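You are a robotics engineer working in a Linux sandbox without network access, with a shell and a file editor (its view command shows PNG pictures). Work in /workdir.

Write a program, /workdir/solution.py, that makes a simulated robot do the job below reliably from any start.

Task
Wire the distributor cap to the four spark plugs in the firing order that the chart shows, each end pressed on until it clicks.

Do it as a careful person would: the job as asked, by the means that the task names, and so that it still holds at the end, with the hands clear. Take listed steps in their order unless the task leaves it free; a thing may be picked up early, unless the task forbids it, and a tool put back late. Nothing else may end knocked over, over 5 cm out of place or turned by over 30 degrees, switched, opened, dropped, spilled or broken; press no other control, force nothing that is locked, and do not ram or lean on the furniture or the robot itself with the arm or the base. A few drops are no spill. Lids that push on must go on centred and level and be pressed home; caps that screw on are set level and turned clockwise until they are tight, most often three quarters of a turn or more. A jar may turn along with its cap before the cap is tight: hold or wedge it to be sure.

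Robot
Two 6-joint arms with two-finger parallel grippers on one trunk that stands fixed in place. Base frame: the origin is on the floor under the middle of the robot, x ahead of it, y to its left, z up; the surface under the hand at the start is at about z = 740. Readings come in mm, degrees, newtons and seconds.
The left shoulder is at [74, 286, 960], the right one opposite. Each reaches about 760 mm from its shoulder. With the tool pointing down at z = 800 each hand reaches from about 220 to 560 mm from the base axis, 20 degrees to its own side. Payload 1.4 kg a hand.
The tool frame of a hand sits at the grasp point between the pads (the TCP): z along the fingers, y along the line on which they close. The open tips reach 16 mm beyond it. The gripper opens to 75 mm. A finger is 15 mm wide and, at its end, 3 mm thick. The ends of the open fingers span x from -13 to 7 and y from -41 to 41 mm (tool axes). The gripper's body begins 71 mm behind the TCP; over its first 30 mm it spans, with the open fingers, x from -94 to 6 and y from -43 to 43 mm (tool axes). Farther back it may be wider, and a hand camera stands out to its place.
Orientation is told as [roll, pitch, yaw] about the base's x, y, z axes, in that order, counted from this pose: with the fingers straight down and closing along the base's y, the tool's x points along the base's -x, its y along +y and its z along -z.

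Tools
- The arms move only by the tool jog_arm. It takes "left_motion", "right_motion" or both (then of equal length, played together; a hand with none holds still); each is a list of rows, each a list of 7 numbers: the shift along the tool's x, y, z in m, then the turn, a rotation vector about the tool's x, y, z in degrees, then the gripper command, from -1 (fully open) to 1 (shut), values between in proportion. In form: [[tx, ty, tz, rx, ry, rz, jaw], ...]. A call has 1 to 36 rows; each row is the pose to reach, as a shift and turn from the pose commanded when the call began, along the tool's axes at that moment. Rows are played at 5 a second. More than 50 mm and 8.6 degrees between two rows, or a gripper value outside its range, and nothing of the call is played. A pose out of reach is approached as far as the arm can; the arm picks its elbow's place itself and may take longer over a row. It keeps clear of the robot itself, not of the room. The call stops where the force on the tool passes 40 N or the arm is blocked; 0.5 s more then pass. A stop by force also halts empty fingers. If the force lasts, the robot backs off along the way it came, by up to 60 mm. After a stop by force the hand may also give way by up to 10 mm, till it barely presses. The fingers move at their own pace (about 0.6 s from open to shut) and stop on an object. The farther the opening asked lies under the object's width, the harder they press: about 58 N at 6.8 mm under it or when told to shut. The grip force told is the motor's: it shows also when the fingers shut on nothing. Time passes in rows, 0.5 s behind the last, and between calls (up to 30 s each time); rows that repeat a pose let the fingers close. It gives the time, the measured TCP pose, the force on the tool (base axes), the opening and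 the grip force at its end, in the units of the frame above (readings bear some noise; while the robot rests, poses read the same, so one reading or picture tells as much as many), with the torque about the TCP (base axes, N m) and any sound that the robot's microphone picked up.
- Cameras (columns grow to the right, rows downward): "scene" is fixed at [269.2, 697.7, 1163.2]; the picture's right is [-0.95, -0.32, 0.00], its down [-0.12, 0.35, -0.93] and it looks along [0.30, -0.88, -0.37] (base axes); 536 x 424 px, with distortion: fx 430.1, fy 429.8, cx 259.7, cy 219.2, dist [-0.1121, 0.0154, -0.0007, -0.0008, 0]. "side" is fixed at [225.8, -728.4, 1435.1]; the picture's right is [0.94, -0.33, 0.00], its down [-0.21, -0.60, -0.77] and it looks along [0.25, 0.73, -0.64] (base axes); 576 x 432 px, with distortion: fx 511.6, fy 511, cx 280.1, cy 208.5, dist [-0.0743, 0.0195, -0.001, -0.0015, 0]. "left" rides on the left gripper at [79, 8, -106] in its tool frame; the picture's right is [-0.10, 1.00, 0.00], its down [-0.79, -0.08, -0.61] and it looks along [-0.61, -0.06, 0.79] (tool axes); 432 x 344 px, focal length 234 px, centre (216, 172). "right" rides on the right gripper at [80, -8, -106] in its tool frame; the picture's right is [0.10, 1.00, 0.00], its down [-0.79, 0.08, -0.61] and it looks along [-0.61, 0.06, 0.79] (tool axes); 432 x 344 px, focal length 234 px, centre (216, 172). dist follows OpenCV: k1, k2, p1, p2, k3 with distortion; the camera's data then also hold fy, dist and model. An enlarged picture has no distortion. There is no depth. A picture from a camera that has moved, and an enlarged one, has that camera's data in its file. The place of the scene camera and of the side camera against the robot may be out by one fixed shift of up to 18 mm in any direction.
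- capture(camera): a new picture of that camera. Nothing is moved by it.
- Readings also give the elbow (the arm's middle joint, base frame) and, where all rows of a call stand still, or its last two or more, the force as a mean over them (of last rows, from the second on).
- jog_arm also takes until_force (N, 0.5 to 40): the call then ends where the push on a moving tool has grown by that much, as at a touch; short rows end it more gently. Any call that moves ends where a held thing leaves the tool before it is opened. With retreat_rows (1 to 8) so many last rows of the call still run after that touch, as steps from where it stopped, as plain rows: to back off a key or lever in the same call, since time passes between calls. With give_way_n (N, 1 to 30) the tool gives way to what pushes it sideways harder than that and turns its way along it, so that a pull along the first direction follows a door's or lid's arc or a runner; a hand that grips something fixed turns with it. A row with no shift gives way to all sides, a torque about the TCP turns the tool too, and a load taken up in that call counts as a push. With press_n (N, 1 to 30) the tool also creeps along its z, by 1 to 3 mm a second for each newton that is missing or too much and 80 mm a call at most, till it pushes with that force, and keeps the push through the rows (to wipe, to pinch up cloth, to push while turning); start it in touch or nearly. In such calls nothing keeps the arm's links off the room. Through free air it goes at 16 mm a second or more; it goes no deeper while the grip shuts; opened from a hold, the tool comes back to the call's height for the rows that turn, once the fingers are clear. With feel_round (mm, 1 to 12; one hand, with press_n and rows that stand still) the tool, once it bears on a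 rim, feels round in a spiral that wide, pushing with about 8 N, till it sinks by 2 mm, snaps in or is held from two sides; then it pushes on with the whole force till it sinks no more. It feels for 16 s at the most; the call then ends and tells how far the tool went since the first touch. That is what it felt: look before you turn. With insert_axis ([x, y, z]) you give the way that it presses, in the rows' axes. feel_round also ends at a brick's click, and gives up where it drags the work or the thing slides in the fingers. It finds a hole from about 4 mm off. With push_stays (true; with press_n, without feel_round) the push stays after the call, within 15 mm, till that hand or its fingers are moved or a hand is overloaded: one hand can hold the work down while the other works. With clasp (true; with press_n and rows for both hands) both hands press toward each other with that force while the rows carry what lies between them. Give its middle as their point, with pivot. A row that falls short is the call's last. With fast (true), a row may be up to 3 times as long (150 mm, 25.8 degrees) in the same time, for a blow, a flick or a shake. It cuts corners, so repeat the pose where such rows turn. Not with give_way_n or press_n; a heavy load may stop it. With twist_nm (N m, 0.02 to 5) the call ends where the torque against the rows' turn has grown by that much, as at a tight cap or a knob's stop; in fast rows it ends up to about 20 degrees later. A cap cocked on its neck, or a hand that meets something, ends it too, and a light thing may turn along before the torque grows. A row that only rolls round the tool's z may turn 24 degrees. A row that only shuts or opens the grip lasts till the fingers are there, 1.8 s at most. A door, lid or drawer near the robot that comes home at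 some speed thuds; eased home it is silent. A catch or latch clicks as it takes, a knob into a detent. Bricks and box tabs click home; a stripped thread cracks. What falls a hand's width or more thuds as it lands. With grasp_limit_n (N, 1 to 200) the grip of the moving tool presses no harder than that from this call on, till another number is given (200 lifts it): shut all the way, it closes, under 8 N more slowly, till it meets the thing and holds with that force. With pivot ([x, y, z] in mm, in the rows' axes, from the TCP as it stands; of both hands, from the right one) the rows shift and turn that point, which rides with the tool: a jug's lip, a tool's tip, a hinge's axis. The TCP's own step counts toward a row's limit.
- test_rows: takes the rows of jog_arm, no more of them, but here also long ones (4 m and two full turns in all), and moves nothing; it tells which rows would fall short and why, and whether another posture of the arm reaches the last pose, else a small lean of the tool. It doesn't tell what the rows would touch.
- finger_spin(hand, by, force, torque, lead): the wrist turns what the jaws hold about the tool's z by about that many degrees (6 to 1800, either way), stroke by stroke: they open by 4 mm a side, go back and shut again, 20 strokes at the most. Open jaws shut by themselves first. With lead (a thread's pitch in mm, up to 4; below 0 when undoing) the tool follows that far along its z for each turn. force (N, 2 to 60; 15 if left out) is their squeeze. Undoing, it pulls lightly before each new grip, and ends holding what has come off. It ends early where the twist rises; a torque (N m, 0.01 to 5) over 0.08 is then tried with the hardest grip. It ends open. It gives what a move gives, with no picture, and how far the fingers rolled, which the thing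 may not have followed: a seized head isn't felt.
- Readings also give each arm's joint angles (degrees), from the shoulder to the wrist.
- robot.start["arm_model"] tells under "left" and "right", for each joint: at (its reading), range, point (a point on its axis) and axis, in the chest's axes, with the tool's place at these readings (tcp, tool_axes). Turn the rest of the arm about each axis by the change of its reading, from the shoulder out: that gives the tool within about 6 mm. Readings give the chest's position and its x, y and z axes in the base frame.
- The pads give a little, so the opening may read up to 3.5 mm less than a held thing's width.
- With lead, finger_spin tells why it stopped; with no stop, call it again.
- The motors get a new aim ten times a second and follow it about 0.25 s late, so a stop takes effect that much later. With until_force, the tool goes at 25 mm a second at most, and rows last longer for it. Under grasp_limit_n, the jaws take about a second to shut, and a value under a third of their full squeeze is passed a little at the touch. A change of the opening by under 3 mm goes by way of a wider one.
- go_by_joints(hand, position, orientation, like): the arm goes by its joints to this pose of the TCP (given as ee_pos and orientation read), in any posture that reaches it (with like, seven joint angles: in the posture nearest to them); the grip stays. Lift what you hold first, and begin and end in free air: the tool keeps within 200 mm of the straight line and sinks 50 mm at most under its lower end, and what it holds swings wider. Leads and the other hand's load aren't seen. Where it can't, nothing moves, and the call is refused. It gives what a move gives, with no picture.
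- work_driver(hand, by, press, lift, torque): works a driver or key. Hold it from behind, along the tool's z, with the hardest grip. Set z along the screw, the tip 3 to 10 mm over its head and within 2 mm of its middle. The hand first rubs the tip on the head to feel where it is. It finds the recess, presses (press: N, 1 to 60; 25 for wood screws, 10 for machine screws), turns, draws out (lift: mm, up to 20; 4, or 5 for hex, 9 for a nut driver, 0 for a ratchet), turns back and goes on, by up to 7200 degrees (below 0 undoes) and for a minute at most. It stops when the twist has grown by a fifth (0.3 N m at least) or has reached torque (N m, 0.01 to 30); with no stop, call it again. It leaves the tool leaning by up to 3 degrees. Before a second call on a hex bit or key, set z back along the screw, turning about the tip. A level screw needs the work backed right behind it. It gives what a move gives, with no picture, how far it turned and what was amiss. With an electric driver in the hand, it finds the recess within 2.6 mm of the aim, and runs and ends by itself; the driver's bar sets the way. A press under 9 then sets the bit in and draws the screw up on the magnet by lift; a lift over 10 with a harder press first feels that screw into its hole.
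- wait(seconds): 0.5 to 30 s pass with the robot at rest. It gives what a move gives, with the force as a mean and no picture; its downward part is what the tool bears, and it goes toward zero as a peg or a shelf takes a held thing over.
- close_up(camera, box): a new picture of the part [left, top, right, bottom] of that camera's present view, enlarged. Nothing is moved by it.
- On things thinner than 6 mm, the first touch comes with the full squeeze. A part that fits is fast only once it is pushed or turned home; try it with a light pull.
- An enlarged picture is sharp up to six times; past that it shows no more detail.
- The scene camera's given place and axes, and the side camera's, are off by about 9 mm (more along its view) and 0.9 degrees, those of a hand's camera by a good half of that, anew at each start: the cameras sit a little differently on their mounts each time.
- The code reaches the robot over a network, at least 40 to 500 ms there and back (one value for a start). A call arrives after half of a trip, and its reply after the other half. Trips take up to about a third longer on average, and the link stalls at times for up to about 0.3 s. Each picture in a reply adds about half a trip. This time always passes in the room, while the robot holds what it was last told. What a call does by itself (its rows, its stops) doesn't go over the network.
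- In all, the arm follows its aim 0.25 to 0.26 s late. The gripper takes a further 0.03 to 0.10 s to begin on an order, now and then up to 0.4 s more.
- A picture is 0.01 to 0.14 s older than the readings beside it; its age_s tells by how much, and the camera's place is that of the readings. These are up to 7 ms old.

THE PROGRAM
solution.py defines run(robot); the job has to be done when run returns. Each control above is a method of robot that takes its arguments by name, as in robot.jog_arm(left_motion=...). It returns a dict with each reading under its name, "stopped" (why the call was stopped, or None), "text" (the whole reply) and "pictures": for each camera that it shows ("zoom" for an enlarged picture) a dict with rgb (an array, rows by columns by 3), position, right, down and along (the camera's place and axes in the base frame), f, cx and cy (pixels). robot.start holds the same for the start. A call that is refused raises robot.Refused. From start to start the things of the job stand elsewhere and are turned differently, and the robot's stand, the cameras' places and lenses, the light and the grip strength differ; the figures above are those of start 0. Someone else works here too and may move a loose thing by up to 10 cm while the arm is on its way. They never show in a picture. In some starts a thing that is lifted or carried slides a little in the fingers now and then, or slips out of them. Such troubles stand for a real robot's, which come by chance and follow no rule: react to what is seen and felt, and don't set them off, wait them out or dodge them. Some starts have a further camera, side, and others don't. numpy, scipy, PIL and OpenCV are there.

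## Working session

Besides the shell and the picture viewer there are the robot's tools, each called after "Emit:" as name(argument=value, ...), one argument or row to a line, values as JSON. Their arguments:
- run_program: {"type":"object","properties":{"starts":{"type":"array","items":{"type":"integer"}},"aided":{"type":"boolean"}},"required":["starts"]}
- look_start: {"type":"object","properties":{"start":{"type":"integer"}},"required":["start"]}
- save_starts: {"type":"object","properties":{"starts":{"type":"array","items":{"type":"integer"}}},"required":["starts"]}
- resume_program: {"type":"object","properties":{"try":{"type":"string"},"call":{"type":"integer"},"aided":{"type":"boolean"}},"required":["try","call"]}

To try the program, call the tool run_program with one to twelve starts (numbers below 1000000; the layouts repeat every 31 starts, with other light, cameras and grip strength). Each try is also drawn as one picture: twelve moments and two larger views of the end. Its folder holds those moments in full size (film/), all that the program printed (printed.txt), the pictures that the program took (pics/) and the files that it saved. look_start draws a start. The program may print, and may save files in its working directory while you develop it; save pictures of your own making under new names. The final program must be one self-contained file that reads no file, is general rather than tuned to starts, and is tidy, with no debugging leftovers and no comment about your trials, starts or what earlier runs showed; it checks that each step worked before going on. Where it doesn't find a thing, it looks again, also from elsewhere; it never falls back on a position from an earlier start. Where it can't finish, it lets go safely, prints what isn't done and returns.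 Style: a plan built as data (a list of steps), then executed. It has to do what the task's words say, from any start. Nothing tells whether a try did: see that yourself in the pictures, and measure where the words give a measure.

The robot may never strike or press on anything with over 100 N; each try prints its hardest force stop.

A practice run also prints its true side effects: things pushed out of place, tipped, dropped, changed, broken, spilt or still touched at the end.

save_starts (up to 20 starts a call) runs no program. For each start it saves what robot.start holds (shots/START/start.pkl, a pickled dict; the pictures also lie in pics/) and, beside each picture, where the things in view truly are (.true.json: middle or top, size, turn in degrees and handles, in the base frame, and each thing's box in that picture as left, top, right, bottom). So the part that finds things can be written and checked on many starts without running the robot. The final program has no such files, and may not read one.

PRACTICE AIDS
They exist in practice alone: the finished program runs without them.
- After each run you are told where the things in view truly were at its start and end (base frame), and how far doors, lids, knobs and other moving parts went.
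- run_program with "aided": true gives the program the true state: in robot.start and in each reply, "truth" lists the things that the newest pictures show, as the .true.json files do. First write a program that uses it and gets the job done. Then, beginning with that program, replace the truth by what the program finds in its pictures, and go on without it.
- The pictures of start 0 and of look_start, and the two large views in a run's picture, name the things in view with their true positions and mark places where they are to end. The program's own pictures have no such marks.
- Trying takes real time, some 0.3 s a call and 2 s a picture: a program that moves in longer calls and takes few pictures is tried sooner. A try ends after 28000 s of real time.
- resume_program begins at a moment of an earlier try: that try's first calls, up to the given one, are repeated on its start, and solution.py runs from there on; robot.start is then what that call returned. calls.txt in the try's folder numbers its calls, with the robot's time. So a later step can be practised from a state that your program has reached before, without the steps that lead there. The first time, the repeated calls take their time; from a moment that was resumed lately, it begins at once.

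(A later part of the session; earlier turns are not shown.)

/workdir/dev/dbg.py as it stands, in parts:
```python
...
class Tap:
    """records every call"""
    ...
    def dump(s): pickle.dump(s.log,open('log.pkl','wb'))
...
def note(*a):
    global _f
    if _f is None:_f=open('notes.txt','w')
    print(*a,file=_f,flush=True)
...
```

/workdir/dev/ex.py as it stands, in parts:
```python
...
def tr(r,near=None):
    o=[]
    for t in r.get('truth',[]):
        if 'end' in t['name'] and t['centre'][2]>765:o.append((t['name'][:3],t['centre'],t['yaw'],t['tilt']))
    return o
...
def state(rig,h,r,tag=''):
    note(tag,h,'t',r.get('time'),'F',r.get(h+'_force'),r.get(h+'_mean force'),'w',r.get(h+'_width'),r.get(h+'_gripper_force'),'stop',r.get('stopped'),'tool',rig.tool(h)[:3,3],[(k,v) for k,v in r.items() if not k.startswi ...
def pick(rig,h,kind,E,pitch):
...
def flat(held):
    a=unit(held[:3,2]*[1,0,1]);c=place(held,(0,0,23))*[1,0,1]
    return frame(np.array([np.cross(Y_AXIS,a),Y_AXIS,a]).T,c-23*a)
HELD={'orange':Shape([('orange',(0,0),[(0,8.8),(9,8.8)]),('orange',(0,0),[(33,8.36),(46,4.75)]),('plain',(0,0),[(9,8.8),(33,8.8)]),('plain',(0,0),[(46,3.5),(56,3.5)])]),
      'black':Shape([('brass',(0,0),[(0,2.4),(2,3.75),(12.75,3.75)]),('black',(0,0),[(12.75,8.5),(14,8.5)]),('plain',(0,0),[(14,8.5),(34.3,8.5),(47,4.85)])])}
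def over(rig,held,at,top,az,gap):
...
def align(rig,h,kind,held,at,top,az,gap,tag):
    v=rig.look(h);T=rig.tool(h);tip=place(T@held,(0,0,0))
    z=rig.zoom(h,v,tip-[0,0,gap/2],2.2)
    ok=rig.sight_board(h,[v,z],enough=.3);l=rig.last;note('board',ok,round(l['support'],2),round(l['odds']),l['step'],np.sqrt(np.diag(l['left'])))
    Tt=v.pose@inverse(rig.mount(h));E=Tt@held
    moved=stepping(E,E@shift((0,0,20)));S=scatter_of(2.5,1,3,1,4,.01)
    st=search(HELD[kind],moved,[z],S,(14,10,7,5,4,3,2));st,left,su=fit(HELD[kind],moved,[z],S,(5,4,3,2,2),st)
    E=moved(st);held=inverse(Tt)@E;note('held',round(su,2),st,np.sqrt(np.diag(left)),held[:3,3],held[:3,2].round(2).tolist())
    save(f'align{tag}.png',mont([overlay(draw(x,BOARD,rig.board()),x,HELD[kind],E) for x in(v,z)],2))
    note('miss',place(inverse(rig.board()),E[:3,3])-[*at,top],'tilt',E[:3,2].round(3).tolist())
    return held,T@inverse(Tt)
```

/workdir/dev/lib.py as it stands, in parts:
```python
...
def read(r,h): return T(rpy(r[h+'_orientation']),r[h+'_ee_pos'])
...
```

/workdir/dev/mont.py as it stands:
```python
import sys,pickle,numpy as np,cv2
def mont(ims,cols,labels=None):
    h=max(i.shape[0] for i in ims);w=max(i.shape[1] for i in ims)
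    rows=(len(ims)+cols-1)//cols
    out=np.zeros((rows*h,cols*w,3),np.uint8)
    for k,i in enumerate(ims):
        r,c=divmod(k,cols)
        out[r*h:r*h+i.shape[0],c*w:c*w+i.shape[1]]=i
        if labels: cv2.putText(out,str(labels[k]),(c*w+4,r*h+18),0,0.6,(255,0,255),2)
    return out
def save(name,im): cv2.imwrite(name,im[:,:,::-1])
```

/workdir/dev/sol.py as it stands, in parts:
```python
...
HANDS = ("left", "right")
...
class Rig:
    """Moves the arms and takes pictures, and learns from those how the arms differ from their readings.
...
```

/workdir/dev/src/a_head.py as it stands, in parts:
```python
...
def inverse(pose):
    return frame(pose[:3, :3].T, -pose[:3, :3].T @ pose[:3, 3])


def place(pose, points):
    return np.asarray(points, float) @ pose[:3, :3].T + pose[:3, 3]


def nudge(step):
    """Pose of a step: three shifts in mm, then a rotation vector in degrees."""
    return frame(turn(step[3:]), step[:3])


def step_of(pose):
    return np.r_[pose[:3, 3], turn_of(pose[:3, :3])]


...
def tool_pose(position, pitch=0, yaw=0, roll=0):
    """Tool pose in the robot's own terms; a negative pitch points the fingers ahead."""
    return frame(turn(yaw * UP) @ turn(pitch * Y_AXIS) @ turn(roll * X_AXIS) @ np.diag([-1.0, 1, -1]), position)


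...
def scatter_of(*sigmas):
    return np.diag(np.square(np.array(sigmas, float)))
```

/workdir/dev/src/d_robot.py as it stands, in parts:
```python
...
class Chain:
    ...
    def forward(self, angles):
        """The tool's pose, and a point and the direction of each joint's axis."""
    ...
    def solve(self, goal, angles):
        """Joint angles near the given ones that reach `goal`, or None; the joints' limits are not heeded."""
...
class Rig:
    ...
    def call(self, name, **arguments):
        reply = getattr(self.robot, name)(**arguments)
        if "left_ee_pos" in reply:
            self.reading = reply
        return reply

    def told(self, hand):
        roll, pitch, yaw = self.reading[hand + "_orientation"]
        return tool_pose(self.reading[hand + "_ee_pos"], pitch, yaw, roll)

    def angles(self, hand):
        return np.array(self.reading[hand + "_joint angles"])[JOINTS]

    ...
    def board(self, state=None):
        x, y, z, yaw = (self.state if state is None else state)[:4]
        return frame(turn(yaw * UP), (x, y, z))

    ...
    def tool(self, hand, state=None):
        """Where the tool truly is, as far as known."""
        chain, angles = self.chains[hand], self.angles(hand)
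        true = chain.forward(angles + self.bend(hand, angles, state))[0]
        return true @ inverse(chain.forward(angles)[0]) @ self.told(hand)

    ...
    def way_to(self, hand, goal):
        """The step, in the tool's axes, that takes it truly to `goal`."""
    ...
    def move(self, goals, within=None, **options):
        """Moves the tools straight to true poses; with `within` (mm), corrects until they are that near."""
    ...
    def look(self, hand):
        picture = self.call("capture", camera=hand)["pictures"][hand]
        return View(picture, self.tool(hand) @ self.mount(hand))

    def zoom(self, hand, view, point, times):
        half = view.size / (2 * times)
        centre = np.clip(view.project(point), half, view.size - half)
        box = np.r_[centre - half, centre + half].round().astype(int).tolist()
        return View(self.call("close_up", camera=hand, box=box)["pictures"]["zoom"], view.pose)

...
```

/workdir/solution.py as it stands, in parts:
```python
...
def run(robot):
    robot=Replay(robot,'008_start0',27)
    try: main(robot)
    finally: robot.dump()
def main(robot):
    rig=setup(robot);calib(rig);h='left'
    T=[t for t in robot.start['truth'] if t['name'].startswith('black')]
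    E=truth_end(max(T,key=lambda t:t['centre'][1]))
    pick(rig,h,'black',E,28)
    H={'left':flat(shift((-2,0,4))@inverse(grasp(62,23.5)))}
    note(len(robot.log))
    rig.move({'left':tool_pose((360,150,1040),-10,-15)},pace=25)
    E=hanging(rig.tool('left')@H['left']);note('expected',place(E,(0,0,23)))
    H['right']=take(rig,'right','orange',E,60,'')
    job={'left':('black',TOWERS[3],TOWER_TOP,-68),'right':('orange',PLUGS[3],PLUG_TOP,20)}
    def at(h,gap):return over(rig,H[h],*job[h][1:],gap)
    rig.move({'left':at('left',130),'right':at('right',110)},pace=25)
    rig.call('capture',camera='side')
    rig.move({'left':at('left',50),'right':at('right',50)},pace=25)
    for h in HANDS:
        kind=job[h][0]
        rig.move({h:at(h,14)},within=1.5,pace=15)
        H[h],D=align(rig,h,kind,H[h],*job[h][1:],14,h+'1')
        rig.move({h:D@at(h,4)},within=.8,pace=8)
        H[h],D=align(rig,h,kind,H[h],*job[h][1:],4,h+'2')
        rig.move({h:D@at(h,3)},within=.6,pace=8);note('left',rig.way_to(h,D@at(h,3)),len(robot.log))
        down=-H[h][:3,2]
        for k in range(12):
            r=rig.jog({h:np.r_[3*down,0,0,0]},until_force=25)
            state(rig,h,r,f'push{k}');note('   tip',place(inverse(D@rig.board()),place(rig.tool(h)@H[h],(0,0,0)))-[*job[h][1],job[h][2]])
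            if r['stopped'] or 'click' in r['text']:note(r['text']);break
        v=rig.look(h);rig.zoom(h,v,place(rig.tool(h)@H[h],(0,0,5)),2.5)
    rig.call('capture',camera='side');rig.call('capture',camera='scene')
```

View /workdir/runs/009_start0/film.png

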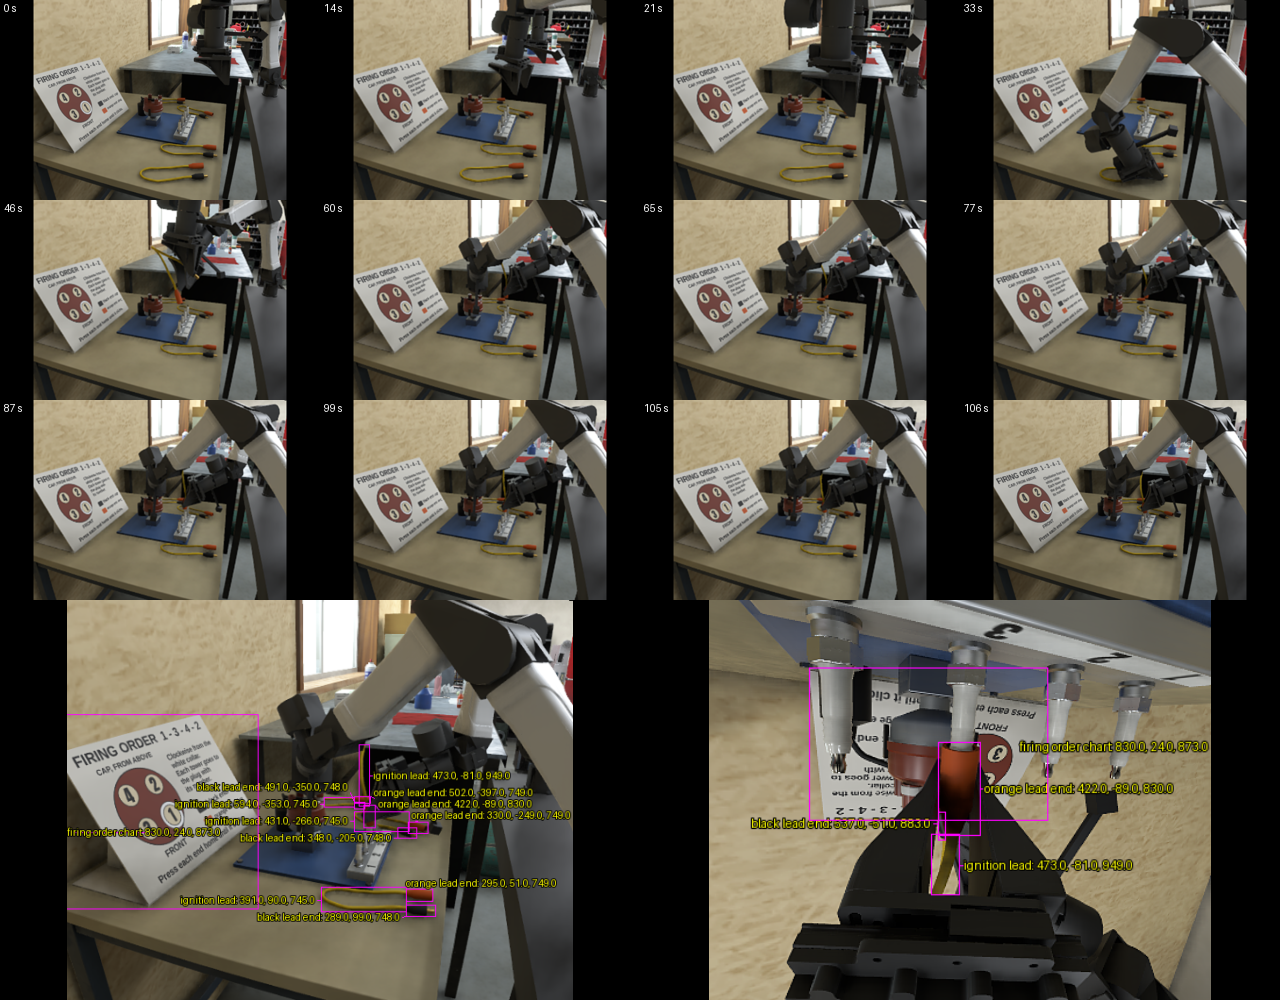

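View /workdir/runs/009_start0/alignleft2.png

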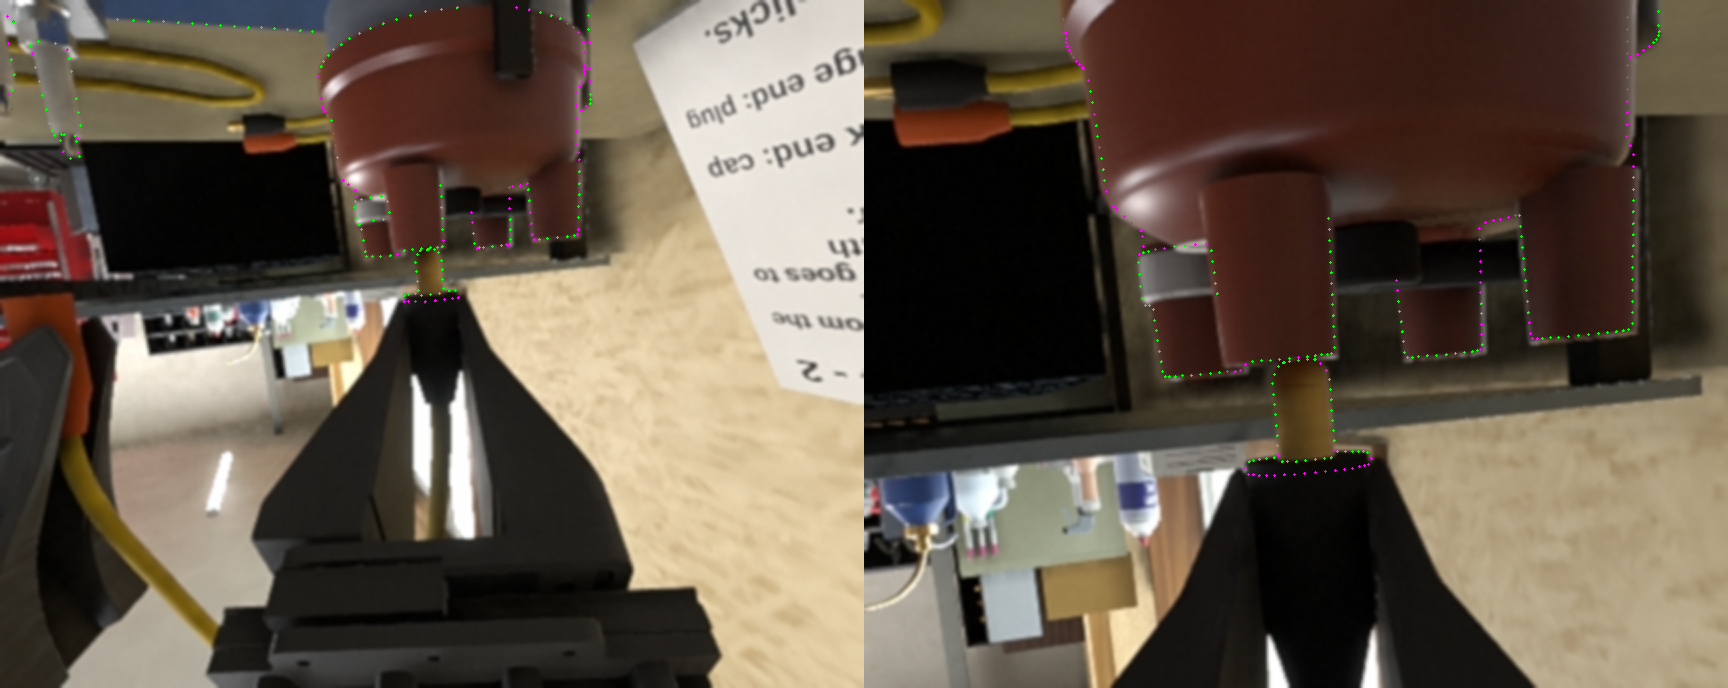

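View /workdir/runs/009_start0/alignright2.png

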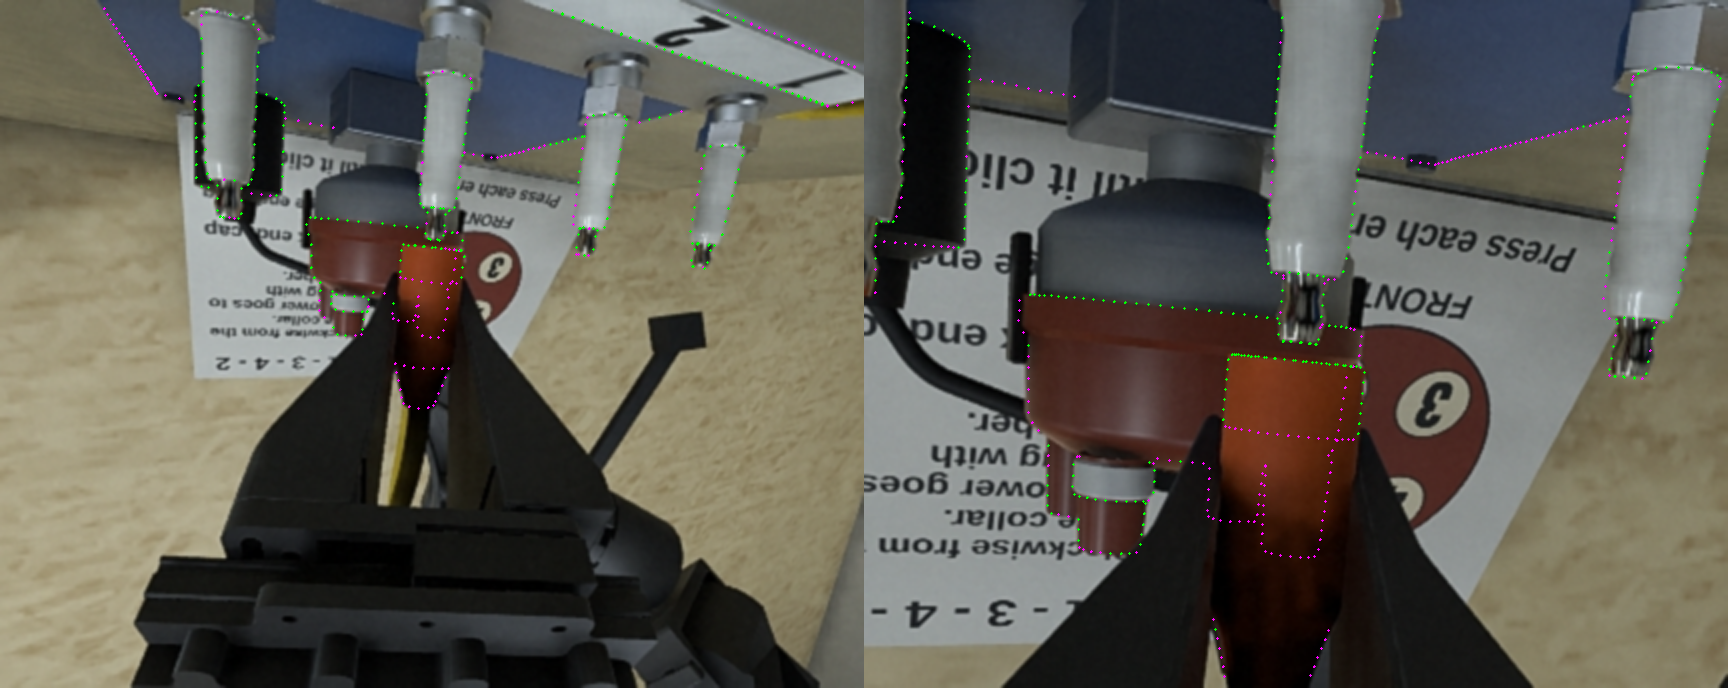

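```bash
cd /workdir; cat > dev/t10.py <<'E'
import sys,glob;sys.path.insert(0,'/workdir/dev')
from dbg import *
np.set_printoptions(precision=2)
L=pickle.load(open(f'/workdir/runs/{sys.argv[1]}/log.pkl','rb'))
class R: start=L[0][2]
rig=Rig(R);C={h:rig.told(h) for h in HANDS};Q={h:rig.angles(h) for h in HANDS}
for i,(n,kw,r) in enumerate(L):
    if n!='jog_arm':continue
    rig.reading=r
    for h in HANDS:
        if h+'_motion' in kw:
            row=np.array(kw[h+'_motion'][-1]);C[h]=C[h]@nudge(row[:6]*([1000]*3+[1]*3))
            ch=rig.chains[h];q=rig.angles(h);err=inverse(ch.forward(q)[0])@rig.told(h)
            qc=ch.solve(C[h]@inverse(err),q)
            if h==sys.argv[2]:print(i,len(kw[h+'_motion']),'dq',(q-Q[h]).round(1),'lag',None if qc is None else (qc-q).round(2),(C[h][:3,3]-rig.told(h)[:3,3]).round(1),r[h+'_force'])
            Q[h]=q
E
python3 dev/t10.py 009_start0 left
```

```text
1 8 dq [-44.2 -16.7  20.2  -3.2   0.8 -43.9] lag [ 0.1  -0.41  0.17 -0.1  -0.44 -0.  ] [-0.6 -1.7  0.8] [0.4, 0.1, -0.2]
9 8 dq [ 38.4  19.4 -16.9 -12.4   3.1  22.9] lag [ 0.09  0.12  0.75 -1.04  0.31  0.05] [ 1.3 -0.7 -4.1] [0.4, -1.6, 0.2]
11 6 dq [  0.   16.5 -13.3   1.1  -3.6 -29.5] lag [ 0.02  0.39 -0.17 -0.03 -0.18 -0.14] [ 0.2 -0.9 -2. ] [0.7, -0.5, 0.6]
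13 7 dq [  6.6 -28.2  45.9 -57.5   7.2  12.5] lag [ 0.08 -0.57  0.9  -0.94  0.15  0.2 ] [-0.9  0.4  0.5] [1.5, -1.6, 0.6]
15 10 dq [-43.7  -9.4 -15.   68.3  -6.1  -5.6] lag [-0.12 -0.03  0.46 -0.55  0.1  -0.2 ] [ 0.6  0.9 -1.9] [-1.9, 0.0, -1.1]
16 6 dq [ 10.7  17.7  12.3 -21.8  -4.5  32.1] lag [ 0.02  0.3   0.23 -0.24 -0.06 -0.04] [-0.8 -0.1 -2.2] [2.4, -0.7, 0.4]
17 4 dq [-3.3 25.7 -7.3 -1.1 -7.6 -5.9] lag [-0.4   0.86 -0.76  0.33 -0.46 -0.45] [ 1.6  0.6 -1.7] [-1.4, -0.5, 0.7]
18 2 dq [-0.7  0.5 -0.8  0.5 -0.5 -0.6] lag [-0.03  0.7  -0.64  0.21 -0.27 -0.17] [ 1.2 -0.7 -1.6] [-1.6, 0.1, 0.3]
21 2 dq [ 0.   3.8  1.3 -5.4  0.1  0.2] lag [-0.35  0.55 -0.03 -0.14 -0.2  -0.11] [-0.7  1.2 -2.4] [0.1, 0.2, 0.7]
22 2 dq [-0.4  0.1  0.8 -0.6 -0.1  0.3] lag [-0.31  0.36 -0.1  -0.24 -0.16 -0.13] [ 0.6  1.  -1.8] [1.4, -0.3, -0.3]
23 2 dq [-0.1  0.   0.   0.1  0.  -0.1] lag [-0.19  0.1  -0.18 -0.13 -0.09 -0.2 ] [ 1.5  0.5 -0.5] [-1.6, 0.4, -0.4]
24 2 dq [0.1 0.  0.  0.  0.1 0.1] lag [-0.08 -0.14 -0.22 -0.16  0.03 -0.27] [2.5 0.3 0.3] [0.2, 0.1, -1.6]
25 3 dq [ 0.   0.6 -0.2 -1.1 -0.1 -0.1] lag [-0.01  0.54 -0.12 -0.59 -0.01 -0.26] [ 0.8  0.1 -3.5] [-0.8, 0.9, 3.2]
26 2 dq [ 0.   0.  -0.1  0.1  0.2 -0.1] lag [ 0.03  0.49 -0.03 -0.72 -0.21 -0.2 ] [ 0.8 -0.7 -3.5] [0.6, -0.6, 2.0]
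27 11 dq [ -0.1 -21.5 -12.7  34.8   0.1  -0.1] lag [-0.06 -0.3  -0.72  0.68 -0.26 -0.17] [ 1.  -0.5  4.4] [-1.9, -0.5, -2.6]
28 12 dq [ 20.   -9.7 -21.2  -3.5  14.4 -14.4] lag [ 0.21 -0.55 -0.46 -0.43  0.19 -0.47] [ 1.9 -1.3  5. ] [0.1, 1.3, -1.3]
42 16 dq [  1.9  15.2  -0.3 -61.2 -36.4 -33.9] lag [-0.13  0.11  0.05 -1.15 -0.38  0.09] [ 2.6 -1.2  2.2] [2.0, -0.5, 0.4]
44 5 dq [ -0.4   3.2  14.8 -18.4  -0.6   0.4] lag [-0.13  0.31 -0.06 -0.81 -0.21  0.26] [ 2.2 -0.5 -0.1] [-0.1, 0.3, -0.2]
45 4 dq [-0.1  2.9  4.  -6.7  0.   0.3] lag [-0.06  0.1   0.49 -0.9   0.14  0.28] [ 0.7  0.6 -2. ] [-0.1, -0.1, 0.8]
46 2 dq [ 0.   0.   0.9 -0.6  0.1  0. ] lag [-0.02 -0.04 -0.12 -0.08  0.23  0.13] [1.2 0.1 1.3] [0.3, 0.3, 0.5]
47 2 dq [0.1 0.  0.  0.5 0.1 0.1] lag [ 0.08 -0.31 -0.4  -0.12  0.42  0.01] [ 2.5 -1.1  5.7] [-3.2, 1.2, -0.7]
48 2 dq [-0.1 -0.1 -0.5  0.2  0.2 -0.1] lag [ 0.07 -0.51 -0.21 -0.25  0.2  -0.06] [ 1.8 -1.2  6.9] [4.7, -3.0, 0.4]
51 3 dq [-0.1  0.1  0.9 -2.8 -0.2 -0.2] lag [-0.24  0.39 -0.05 -0.42 -0.06 -0.23] [ 2.4  1.5 -2.2] [1.8, -0.5, 0.8]
52 3 dq [-0.3  1.   0.4 -0.5 -0.2 -0.3] lag [-0.28  0.25 -0.01 -0.09 -0.05 -0.12] [ 1.7  2.2 -2. ] [-1.6, 0.0, 0.0]
53 2 dq [-0.1  0.   0.   0.  -0.1  0. ] lag [-0.12  0.12 -0.16  0.18  0.11  0.08] [ 1.   1.1 -0.7] [-1.0, -0.7, 0.7]
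54 2 dq [ 0.1 -0.1 -0.1  0.7  0.1  0.2] lag [-0.12  0.08 -0.33 -0.13  0.05  0.04] [2.4 0.2 1.8] [-0.4, 0.8, -0.8]
57 2 dq [ 0.1  0.   0.  -0.2 -0.1  0.7] lag [-0.05 -0.14 -0.04 -0.38 -0.13 -0.02] [ 1.2 -0.4  2.8] [0.1, -0.1, -0.3]
58 2 dq [ 0.1  0.   0.4 -0.4  0.   0. ] lag [-0.   -0.3  -0.11 -0.07 -0.23  0.05] [ 0.3 -0.8  4. ] [1.4, -1.9, 0.1]
59 2 dq [-0.1 -0.3  0.   0.3 -0.6  0. ] lag [ 0.08 -0.31 -0.14 -0.29  0.08  0.11] [ 1.1 -1.4  4.7] [0.8, -0.4, 0.3]
60 2 dq [ 0.   0.   0.  -0.1  0.3  0.1] lag [ 0.11 -0.24 -0.23 -0.3   0.25  0.06] [ 1.7 -1.5  4.6] [0.3, 0.0, -0.2]
61 2 dq [ 0.   0.   0.1 -0.5  0.   0. ] lag [ 0.08  0.07 -0.33 -0.1   0.2  -0.02] [ 1.5 -1.1  1.7] [0.7, -0.3, 0.2]
62 2 dq [ 0.1  0.1  0.1 -0.4  0.1  0. ] lag [ 0.01  0.3  -0.04 -0.44  0.14  0.03] [ 1.2 -0.4 -1.4] [-1.2, 0.6, 1.2]
63 2 dq [-0.1  0.3  0.1 -0.4  0.   0. ] lag [ 0.08  0.33  0.05 -0.48  0.24  0.01] [ 0.7 -0.6 -2.3] [0.3, 0.8, 1.2]
64 2 dq [ 0.1  0.2  0.  -0.5  0.   0. ] lag [ 0.02  0.44  0.26 -0.48  0.12 -0.03] [-0.1  0.3 -4.7] [0.2, -0.6, 0.6]
65 2 dq [-0.1  0.2  0.2 -0.9 -0.1  0.1] lag [ 0.05  0.58  0.33 -0.2   0.25 -0.05] [-1.1  0.8 -7.4] [-0.2, 0.4, 1.7]
66 2 dq [ 0.   0.   0.1 -0.6 -0.1  0. ] lag [ 0.08  0.86  0.3  -0.05  0.24 -0.07] [ -1.8   0.8 -10.4] [-0.4, 0.8, 2.5]
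67 2 dq [ 0.   0.1  0.2 -0.7  0.   0. ] lag [ 0.03  1.05  0.3   0.16  0.27 -0.12] [ -2.1   1.6 -12.9] [0.3, 0.2, 2.9]
68 2 dq [ 0.1  0.2  0.4 -1.2 -0.1  0.2] lag [-0.01  1.21  0.22  0.71  0.36 -0.25] [ -2.7   2.8 -15.6] [-1.0, 1.2, 2.2]
69 2 dq [ 0.   0.8  0.  -0.9  0.   0. ] lag [-0.01  0.81  0.18  1.15  0.36 -0.25] [ -3.2   3.1 -12.7] [1.5, -0.6, 1.1]
70 2 dq [ 0.   0.3  0.4 -0.6  0.   0. ] lag [-0.02  0.81  0.1   1.36  0.37 -0.25] [ -3.3   3.3 -12.8] [-0.7, -1.3, 1.8]
71 2 dq [ 0.   0.3  0.2 -0.7  0.   0. ] lag [-0.05  0.87 -0.1   1.56  0.25 -0.29] [ -3.1   3.2 -12.5] [0.5, -1.1, 0.8]
72 2 dq [ 0.   0.1  0.  -0.1  0.   0. ] lag [-0.02  1.13  0.12  1.03  0.36 -0.22] [ -3.1   3.1 -15.1] [-1.1, 1.2, 2.9]
```

```bash
cd /workdir; python3 - <<'E'
s=open('/workdir/solution.py').read()
s=s.replace("'008_start0',27","'009_start0',44").replace("    pick(rig,h,'black',E,28)","    held=pick(rig,h,'black',E,28)")
s=s[:s.index("    for h in HANDS:\n        kind")]+'''    note('here',len(robot.log));H['left']=flat(held)
    for h in HANDS:
        kind=job[h][0]
        rig.move({h:at(h,14)},pace=15)
        H[h],D=align(rig,h,kind,H[h],*job[h][1:],14,h+'1')
        for k in range(3):
            step=rig.way_to(h,D@at(h,4));up=H[h][:3,2]
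            back=step+np.r_[10*up+[0,7,0],0,0,1.5]
            rig.call('jog_arm',**{h+'_motion':[[*(s*([.001]*3+[1]*3)).tolist(),1] for s in(back,back,(back+step)/2,step,step)]})
            note('left',rig.way_to(h,D@at(h,4)))
            H[h],D=align(rig,h,kind,H[h],*job[h][1:],4,h+'2')
        note('at',len(robot.log))
        down=-H[h][:3,2]
        def tip():note('   tip',place(inverse(D@rig.board()),place(rig.tool(h)@H[h],(0,0,0)))-[*job[h][1],job[h][2]],step_of(inverse(D@at(h,0))@rig.tool(h))[3:])
        r=rig.jog({h:np.zeros(6)},rest=4,press_n=20,feel_round=4,insert_axis=down.tolist())
        state(rig,h,r,'feel');note(r['text']);tip()
        v=rig.look(h);rig.zoom(h,v,place(rig.tool(h)@H[h],(0,0,5)),2.5);note(tr(robot.log[-1][2]))
    rig.call('capture',camera='side');rig.call('capture',camera='scene')
'''
open('/workdir/solution.py','w').write(s)
s=open('/workdir/dev/ex.py').read()
s=s.replace("('black',(0,0),[(12.75,8.5),(14,8.5)]),('plain',(0,0),[(14,8.5),(34.3,8.5),(47,4.85)])","('black',(0,0),[(12.75,8.5),(14,8.5)]),('plain',(0,0),[(14,8.5),(34.3,8.5),(39,7.15)]),('black',(0,0),[(39,7.15),(47,4.85)]),('plain',(0,0),[(47,3.5),(56,3.5)])")
s=s.replace("z=rig.zoom(h,v,tip-[0,0,gap/2],2.2)","z=rig.zoom(h,v,tip+[0,0,12],2.2)").replace("scatter_of(2.5,1,3,1,4,.01)","scatter_of(1.5,1,3,1,3,.01)")
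open('/workdir/dev/ex.py','w').write(s)
E
cd /tmp/rp; export OMP_NUM_THREADS=1; python3 -c "
import sys;sys.path.insert(0,'/workdir')
import solution
try: solution.run(None)
except StopIteration: pass
"; tail -1 notes.txt
```

```text
here 45
```

Emit:
resume_program(
  try="009_start0",
  call=44,
  aided=true,
)

```text
start 0: the program ran to its end; ended at 98 s after 32 calls; force stops 0; side effects: ig lead a is still touched; ig lead b is still touched; picture: runs/010_start0/film.png
truly, at the start (base frame, mm): ignition lead middle [409.0, 230.0, 745.0]; black lead end middle [307.0, 215.0, 748.0], turned -68.0 degrees; orange lead end middle [325.0, 170.0, 749.0], turned -68.0 degrees; ignition lead middle [391.0, 90.0, 745.0]; black lead end middle [289.0, 99.0, 748.0], turned -83.0 degrees; orange lead end middle [295.0, 51.0, 749.0], turned -83.0 degrees; ignition lead middle [431.0, -266.0, 745.0]; black lead end middle [348.0, -205.0, 748.0], turned -113.0 degrees; orange lead end middle [330.0, -249.0, 749.0], turned -113.0 degrees; ignition lead middle [594.0, -353.0, 745.0]; black lead end middle [491.0, -350.0, 748.0], turned -78.0 degrees; orange lead end middle [502.0, -397.0, 749.0], turned -78.0 degrees
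truly, at the end (base frame, mm): ignition lead middle [460.0, -78.0, 947.0]; black lead end middle [528.0, -40.0, 887.0], turned -166.0 degrees; orange lead end middle [417.0, -92.0, 824.0], turned -106.0 degrees; ignition lead middle [391.0, 90.0, 745.0]; black lead end middle [289.0, 99.0, 748.0], turned -83.0 degrees; orange lead end middle [295.0, 51.0, 749.0], turned -83.0 degrees; ignition lead middle [431.0, -266.0, 745.0]; black lead end middle [348.0, -205.0, 748.0], turned -113.0 degrees; orange lead end middle [330.0, -249.0, 749.0], turned -113.0 degrees; ignition lead middle [594.0, -353.0, 745.0]; black lead end middle [491.0, -350.0, 748.0], turned -78.0 degrees; orange lead end middle [502.0, -397.0, 749.0], turned -78.0 degrees; firing order chart middle [830.0, 24.0, 873.0], turned -90.0 degrees
```

```bash
cd /workdir; cat > dev/n.sh <<'E'
#!/bin/bash
# n.sh RUN FROMPATTERN
sed -n "/$2/,\$p" /workdir/runs/$1*/notes.txt | sed 's/("[a-z]* joints allow[^]]*\])//' | cut -c1-${3:-400}
E
chmod +x dev/n.sh; dev/n.sh 010 here 900
```

```text
here 45
board True 0.58 3 [ 1.1 -2.1 -2.8  0.1  0.6  0.2] [0.4 0.6 0.4 0.2 0.1 0.1]
held 0.58 [ 0.1 -0.1 -0.6  0.3  0.3 -0. ] [0.7 0.1 0.1 0.2 1.  0. ] [18.7  0.1 20.6] [-0.89, -0.01, -0.46]
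miss [-0.2 -4.5 18.3] tilt [-0.007, -0.003, 1.0]
left [-0.8 -1.9  1.2  0.   0.3 -0.1]
board True 0.64 0 [-0.4  0.3  0.8 -0.1  0.  -0. ] [0.4 0.3 0.3 0.1 0.1 0.1]
held 0.53 [-0.4  0.1 -0.1  0.1  0.1 -0. ] [0.7 0.1 0.1 0.3 1.  0. ] [18.9  0.2 20.3] [-0.89, -0.01, -0.46]
miss [4.8 4.2 1.4] tilt [-0.008, -0.003, 1.0]
left [-3.   0.3 -2.  -0.2 -0.3  0.4]
board True 0.66 1 [-1.  -0.2  1.  -0.1 -0.1  0. ] [0.3 0.3 0.2 0.1 0.1 0.1]
held 0.58 [ 0.   0.   0.   0.1  0.1 -0. ] [0.7 0.1 0.1 0.3 1.  0. ] [18.9  0.3 20.2] [-0.89, -0.01, -0.45]
miss [-0.3  0.7  0.6] tilt [0.011, -0.005, 1.0]
left [-2.4  0.2 -0.3 -0.1 -0.2  0.3]
board True 0.64 0 [-0.5  0.2  0.6 -0.1  0.   0. ] [0.3 0.3 0.2 0.1 0.1 0.1]
held 0.56 [-0.1 -0.  -0.  -0.  -0.   0. ] [0.7 0.1 0.1 0.3 1.  0. ] [19.   0.2 20.1] [-0.89, -0.01, -0.45]
miss [-1.3  0.5  1.6] tilt [0.007, -0.001, 1.0]
at 57
feel left t 82.0 F [-4.4, 1.7, 9.0] [-4.16, 3.35, 8.81] w 15.6 57.8 stop None tool [526.5 -25.8 884.9] [, ('the left tool went since the first touch', [-0.4, 2.3, -5.4])]
time: 82.0
left_ee_pos: [525.7, -37.7, 889.8]
left_orientation: [5.7, -70.0, -77.4]
left_force: [-4.4, 1.7, 9.0]
left_mean force: [-4.16, 3.35, 8.81]
left_torque: [0.02, 0.03, 0.01]
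left_width: 15.6
left_gripper_force: 57.8
left_joint angles: [26.0, 40.2, 0.0, 97.2, -20.1, 48.0, -21.1]
left_elbow: [230.9, 217.0, 1162.0]
right_ee_pos: [418.5, -91.0, 893.4]
right_orientation: [-6.0, -63.5, 28.0]
right_force: [0.1, 0.3, 0.2]
right_mean force: [0.13, 0.29, 0.62]
right_torque: [0.01, 0.07, -0.04]
right_width: 16.6
right_gripper_force: 57.4
right_joint angles: [34.7, 6.1, 0.0, 143.9, -33.0, 102.0, 3.1]
right_elbow: [99.1, -272.9, 1223.1]
left joints allow a turn about the tool's z of: [90.0, -140.0]
the left tool went since the first touch: [-0.4, 2.3, -5.4]
chest position: [-0.1, -0.1, 960.0]
chest axes: [[1.0, 0.0, 0.0002], [0.0, 1.0, -0.0001], [-0.0002, 0.0001, 1.0]]
   tip [  1.8   0.9 -11.3] [ 3.2 -6.6  2.7]
[('bla', [528.0, -40.0, 887.0], -166.0, 7), ('ora', [416.0, -91.0, 898.0], -106.0, 1)]
board True 0.62 3 [-0.7 -1.  -1.4  0.2 -0.7 -0.5] [0.2 0.2 0.2 0.  0.  0.1]
held 0.52 [ 0.3  0.   0.7  0.4 -0.2  0. ] [1.  0.2 0.1 0.5 0.4 0. ] [18.8  0.2  8.9] [-0.9, -0.01, -0.44]
miss [-0.1  1.4 15.1] tilt [-0.002, -0.012, 1.0]
left [ 1.6 -1.5 -1.  -0.1  0.3 -0.4]
board True 0.55 1 [-0.4 -0.1  0.   0.1 -0.4 -0.1] [0.1 0.1 0.1 0.  0.  0.1]
held 0.51 [-0.1  0.  -0.  -0.   0.  -0. ] [1.  0.2 0.1 0.5 0.4 0. ] [18.8  0.2  8.8] [-0.9, -0.01, -0.44]
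miss [ 1.4 -0.5  3.3] tilt [-0.004, 0.002, 1.0]
left [ 1.3 -0.2 -1.7 -0.1  0.2  0.3]
board True 0.55 1 [ 0.1 -0.2 -0.   0.  -0.4 -0.1] [0.1 0.2 0.1 0.  0.  0.1]
held 0.5 [ 0.3  0.   0.  -0.1 -0.   0. ] [1.  0.2 0.1 0.5 0.5 0. ] [18.7  0.2  9. ] [-0.9, -0.0, -0.44]
miss [1.9 0.5 3.7] tilt [-0.005, 0.005, 1.0]
left [-0.6  1.4  0.7 -0.1 -0.2 -0.2]
board True 0.56 1 [ 0.2 -0.  -0.1  0.  -0.3 -0.1] [0.2 0.2 0.1 0.  0.  0.1]
held 0.52 [-0.1 -0.  -0.   0.2  0.  -0. ] [1.  0.2 0.1 0.5 0.4 0. ] [18.8  0.2  8.9] [-0.9, -0.01, -0.44]
miss [-0.5 -1.5  3.4] tilt [0.006, -0.005, 1.0]
at 72
feel right t 97.3 F [-0.4, -0.6, 0.4] [-5.83, -2.32, 9.83] w 16.6 58.2 stop stopped in row 5 (right hand): it sank and bears again, or is held from two sides; the commanded pose is now the measured one tool [417.  -87.2 821.1] [, ('the right tool went since the first touch', [-1.2, 0.2, -11.0]), ('heard', 'snap'), ('stopped in row 5 (right hand)', 'it sank and bears again, or is held from two sides; the commanded pose is now the measured one')]
time: 97.3
left_ee_pos: [525.2, -38.8, 893.2]
left_orientation: [6.5, -70.6, -78.8]
left_force: [0.9, 0.8, 1.1]
left_mean force: [-2.39, 1.1, 8.96]
left_torque: [0.07, 0.03, -0.04]
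left_width: 15.6
left_gripper_force: 57.4
left_joint angles: [25.9, 40.0, 0.0, 97.3, -20.7, 47.3, -21.1]
left_elbow: [230.9, 217.0, 1162.0]
right_ee_pos: [419.2, -91.6, 818.3]
right_orientation: [-2.6, -73.4, 23.6]
right_force: [-0.4, -0.6, 0.4]
right_mean force: [-5.83, -2.32, 9.83]
right_torque: [-0.12, 0.12, -0.04]
right_width: 16.6
right_gripper_force: 58.2
right_joint angles: [35.2, 33.7, 0.0, 152.2, -78.8, 103.8, 3.4]
right_elbow: [196.1, -204.0, 1180.0]
right joints allow a turn about the tool's z of: [60.0, -90.0]
the right tool went since the first touch: [-1.2, 0.2, -11.0]
chest position: [0.1, -0.1, 960.0]
chest axes: [[1.0, 0.0, 0.0001], [0.0, 1.0, 0.0], [-0.0001, 0.0, 1.0]]
heard: snap
stopped in row 5 (right hand): it sank and bears again, or is held from two sides; the commanded pose is now the measured one
   tip [  3.1   2.8 -19.7] [ -1.  -10.5   3.1]
[('bla', [528.0, -40.0, 887.0], -166.0, 7), ('ora', [417.0, -92.0, 824.0], -106.0, 3)]
```

```bash
cd /workdir; cat > dev/t11.py <<'E'
import sys,glob;sys.path.insert(0,'/workdir/dev')
from dbg import *
np.set_printoptions(precision=2)
L=pickle.load(open(f'/workdir/runs/{sys.argv[1]}/log.pkl','rb'))
class R: start=L[0][2]
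rig=Rig(R);C={h:rig.told(h) for h in HANDS};Q={h:rig.angles(h) for h in HANDS}
for i,(n,kw,r) in enumerate(L):
    if n!='jog_arm':continue
    rig.reading=r
    for h in HANDS:
        if h+'_motion' in kw:
            row=np.array(kw[h+'_motion'][-1]);C[h]=C[h]@nudge(row[:6]*([1000]*3+[1]*3))
            if r['stopped']:C[h]=rig.told(h)
            ch=rig.chains[h];q=rig.angles(h);M,P,A=ch.forward(q);err=inverse(M)@rig.told(h)
            qc=ch.solve(C[h]@inverse(err),q)
            F=np.array(r.get(h+'_mean force',r[h+'_force']));F1=np.array(r[h+'_force']);T=np.array(r[h+'_torque'])
            tau=-(np.cross(A,M[:3,3]-P)@F1/1000+A@T)
            if h==sys.argv[2] and i>=int(sys.argv[3]):print(i,'lag',(qc-q).round(2),'tau',tau.round(2),F1,T,r[h+'_orientation'])
            Q[h]=q
E
python3 dev/t11.py 009_start0 right 80; python3 dev/t11.py 009_start0 left 60; ls runs/010_start0/pics/*.png | tail -8
```

```text
80 lag [ 0.14  0.35  0.39 -0.81  0.02 -0.32] tau [ 0.04  0.39  0.14  0.11 -0.04  0.04] [-0.4 -0.4  1.3] [-0.04  0.04  0.02] [-8.3, -63.2, 29.2]
81 lag [ 0.18  0.14  0.41 -0.32  0.07 -0.34] tau [ 0.05 -0.07  0.13  0.03 -0.02 -0.01] [ 0.6  0.3 -0.4] [ 0.   -0.01 -0.03] [-8.1, -63.2, 29.3]
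84 lag [-0.13 -0.45  0.09  0.56 -0.44 -0.28] tau [ 0.22 -0.46 -0.09 -0.15 -0.04  0.  ] [ 1.2  0.1 -1.4] [-0.01  0.04 -0.01] [-8.6, -62.7, 29.6]
85 lag [-0.13 -0.4  -0.18  0.53  0.13 -0.03] tau [ 0.4  -1.01 -1.46 -0.67 -0.13  0.04] [-1.5 -2.1 -2. ] [ 0.06 -0.04  0.04] [-7.9, -62.4, 29.5]
86 lag [-0.1  -0.15 -0.23  0.18 -0.25  0.06] tau [ 0.36 -0.12 -0.37 -0.17 -0.15  0.05] [-0.3 -1.2  0.1] [-0.02  0.05  0.01] [-8.4, -62.5, 29.2]
87 lag [ 0.09 -0.05 -0.02 -0.1   0.11  0.15] tau [ 0.04 -0.49 -0.53 -0.28 -0.02  0.  ] [-0.4 -0.3 -1.1] [-0.01 -0.01 -0.02] [-7.8, -62.6, 29.1]
88 lag [-0.09  0.31  0.17 -0.37 -0.06  0.09] tau [-0.17  0.47  0.22  0.15  0.04 -0.02] [-0.7  0.1  1.5] [-0.02  0.06 -0.01] [-7.8, -62.9, 29.1]
89 lag [-0.09  0.35  0.2  -0.55 -0.06  0.08] tau [ 0.03  0.2   0.19  0.08 -0.01  0.02] [0.2 0.  0.6] [-0.03  0.05  0.01] [-7.8, -62.8, 29.1]
90 lag [-0.05  0.25  0.22 -0.24  0.07  0.12] tau [-0.31  0.17  0.43  0.11  0.13 -0.  ] [0.6 1.2 0.4] [-0.08  0.11  0.  ] [-7.7, -63.0, 29.1]
91 lag [-0.14  0.19  0.35 -0.44 -0.19  0.02] tau [-0.42  0.88  0.67  0.4   0.11 -0.05] [-0.6  0.9  2.3] [-0.02  0.03 -0.03] [-7.8, -62.9, 29.0]
92 lag [-0.11  0.29  0.43 -0.61  0.02  0.08] tau [-0.22  0.52  0.28  0.18  0.08 -0.03] [-0.6  0.2  1.6] [0.   0.08 0.02] [-7.7, -62.9, 29.1]
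93 lag [-0.08  0.68  0.24 -0.61 -0.05  0.06] tau [-0.37  1.    0.45  0.32  0.11 -0.  ] [-1.3  0.2  3.2] [-0.06  0.14  0.03] [-7.7, -63.1, 29.0]
94 lag [-0.15  1.11 -0.14 -0.07 -0.22  0.  ] tau [ 0.34  1.2  -0.45  0.08 -0.27  0.05] [-3.6 -3.   5.1] [-0.06  0.22 -0.01] [-7.6, -63.7, 28.8]
95 lag [-0.18  1.54 -0.44  0.31 -0.27  0.03] tau [-0.36  2.26 -0.37  0.39 -0.07  0.02] [-6.7 -3.   8.7] [-0.06  0.25  0.04] [-7.6, -64.2, 28.8]
96 lag [-0.18  1.99 -0.44  0.16 -0.3   0.11] tau [-0.72  2.12 -0.51  0.32  0.05  0.  ] [-7.3 -2.3  8.4] [-0.09  0.25  0.02] [-7.7, -64.5, 28.9]
97 lag [-0.21  2.03 -0.63  1.02 -0.36  0.2 ] tau [-0.7   2.39 -0.77  0.38 -0.   -0.01] [-8.7 -3.1  9.5] [-0.06  0.23  0.  ] [-7.8, -65.2, 29.0]
98 lag [-0.22  2.21 -0.75  1.47 -0.38  0.21] tau [-0.35  2.57 -0.94  0.46 -0.16  0.02] [-9.2 -4.4 10.1] [-0.01  0.15  0.02] [-7.7, -65.7, 28.9]
99 lag [-0.26  2.38 -0.87  1.91 -0.54  0.19] tau [-0.5   2.78 -1.08  0.54 -0.14 -0.01] [-10.3  -4.6  10.9] [0.02 0.13 0.01] [-7.7, -66.2, 28.8]
60 lag [ 0.11 -0.24 -0.23 -0.3   0.25  0.06] tau [ 0.09 -0.07  0.02  0.04 -0.04  0.04] [ 0.3  0.  -0.2] [-0.01 -0.03 -0.01] [1.5, -63.1, -69.4]
61 lag [ 0.08  0.07 -0.33 -0.1   0.2  -0.02] tau [ 0.09  0.15  0.27  0.14 -0.06  0.05] [ 0.7 -0.3  0.2] [ 0.03 -0.01 -0.01] [2.0, -63.4, -69.8]
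62 lag [ 0.01  0.3  -0.04 -0.44  0.14  0.03] tau [-0.19  0.63  0.16  0.03  0.18  0.02] [-1.2  0.6  1.2] [ 0.   -0.04 -0.05] [2.4, -63.5, -70.2]
63 lag [ 0.08  0.33  0.05 -0.48  0.24  0.01] tau [ 0.45  0.68  0.46  0.2  -0.06  0.08] [0.3 0.8 1.2] [ 0.03 -0.04 -0.03] [2.4, -63.6, -70.2]
64 lag [ 0.02  0.44  0.26 -0.48  0.12 -0.03] tau [-0.23  0.39  0.38  0.19  0.05  0.05] [ 0.2 -0.6  0.6] [ 0.02 -0.04 -0.02] [2.9, -63.8, -70.6]
65 lag [ 0.05  0.58  0.33 -0.2   0.25 -0.05] tau [0.09 0.88 0.52 0.18 0.06 0.02] [-0.2  0.4  1.7] [ 0.06  0.02 -0.03] [3.5, -64.2, -71.2]
66 lag [ 0.08  0.86  0.3  -0.05  0.24 -0.07] tau [ 0.27  1.34  0.78  0.29  0.04 -0.  ] [-0.4  0.8  2.5] [0.03 0.   0.03] [4.1, -64.5, -71.7]
67 lag [ 0.03  1.05  0.3   0.16  0.27 -0.12] tau [ 0.2   1.57  1.12  0.44  0.06 -0.02] [0.3 0.2 2.9] [0.03 0.06 0.  ] [4.6, -64.8, -72.2]
68 lag [-0.01  1.21  0.22  0.71  0.36 -0.25] tau [ 0.2   1.12  0.46  0.13  0.11 -0.  ] [-1.   1.2  2.2] [ 0.04  0.01 -0.02] [5.3, -65.3, -72.9]
69 lag [-0.01  0.81  0.18  1.15  0.36 -0.25] tau [ 0.23  0.74  0.87  0.44 -0.07  0.05] [ 1.5 -0.6  1.1] [-0.03  0.   -0.01] [5.3, -65.3, -72.9]
70 lag [-0.02  0.81  0.1   1.36  0.37 -0.25] tau [-0.86  1.06  0.75  0.35  0.29 -0.02] [-0.7 -1.3  1.8] [-0.03 -0.04  0.  ] [5.5, -65.4, -73.1]
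71 lag [-0.05  0.87 -0.1   1.56  0.25 -0.29] tau [-0.31  0.57  0.62  0.33  0.04  0.03] [ 0.5 -1.1  0.8] [-0.01 -0.05  0.03] [5.6, -65.4, -73.1]
72 lag [-0.02  1.13  0.12  1.03  0.36 -0.22] tau [ 0.21  1.5   0.69  0.24  0.12 -0.04] [-1.1  1.2  2.9] [0.02 0.02 0.03] [5.6, -65.4, -73.2]
runs/010_start0/pics/082_right.png
runs/010_start0/pics/083_zoom.png
runs/010_start0/pics/085_right.png
runs/010_start0/pics/086_zoom.png
runs/010_start0/pics/089_right.png
runs/010_start0/pics/090_zoom.png
runs/010_start0/pics/091_side.png
runs/010_start0/pics/092_scene.png
```

```bash
cd /workdir; cp solution.py dev/exp010.py; cat > solution.py <<'E'
import sys; sys.path.insert(0,'/workdir/dev')
from ex import *
def run(robot):
    robot=Tap(robot)
    try: main(robot)
    finally: robot.dump()
def main(robot):
    rig=Rig(robot)
    rig.move({'left':tool_pose((450,100,980),-62,-68),'right':tool_pose((380,-150,950),-62,20)})
    Q={h:rig.angles(h) for h in HANDS};off={h:np.zeros(6) for h in HANDS}
    def play(seq):
        m={}
        for h in HANDS:
            ch=rig.chains[h];C=ch.forward(Q[h]+off[h])[0]
            m[h+'_motion']=[[*(step_of(inverse(C)@ch.forward(Q[h]+s)[0])*([.001]*3+[1]*3)).tolist(),-1] for s in seq]
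            off[h]=seq[-1]
        rig.call('jog_arm',**m)
    one=np.array([1,1,-1,1,1,1.])
    for a in [.2,.4,.6,.8,1,1.2,1.4,1.2,1,.8,.6,.4,.2,0,-.2,-.4]: play([a*one])
    for k in range(2):play([-.4*one]*8)
    for a in (0,.2,.1,-.1,.3,0):
        play([(a+d)*one for d in(1.2,1.2,-.9,-.9,.65,.65,-.45,-.45,.3,.3,-.15,-.15,0,0)])
    for a in (0,.2,.1,-.1,.3,0):
        play([(a+d)*one for d in(-1.5,-1.5,-1.1,-.7,-.4,-.2,0,0)])
E
sed -i 's/^np.set_printoptions(precision=2)/np.set_printoptions(precision=2,sign=" ",floatmode="fixed")/' dev/t10.py
```

```text
(no output)
```

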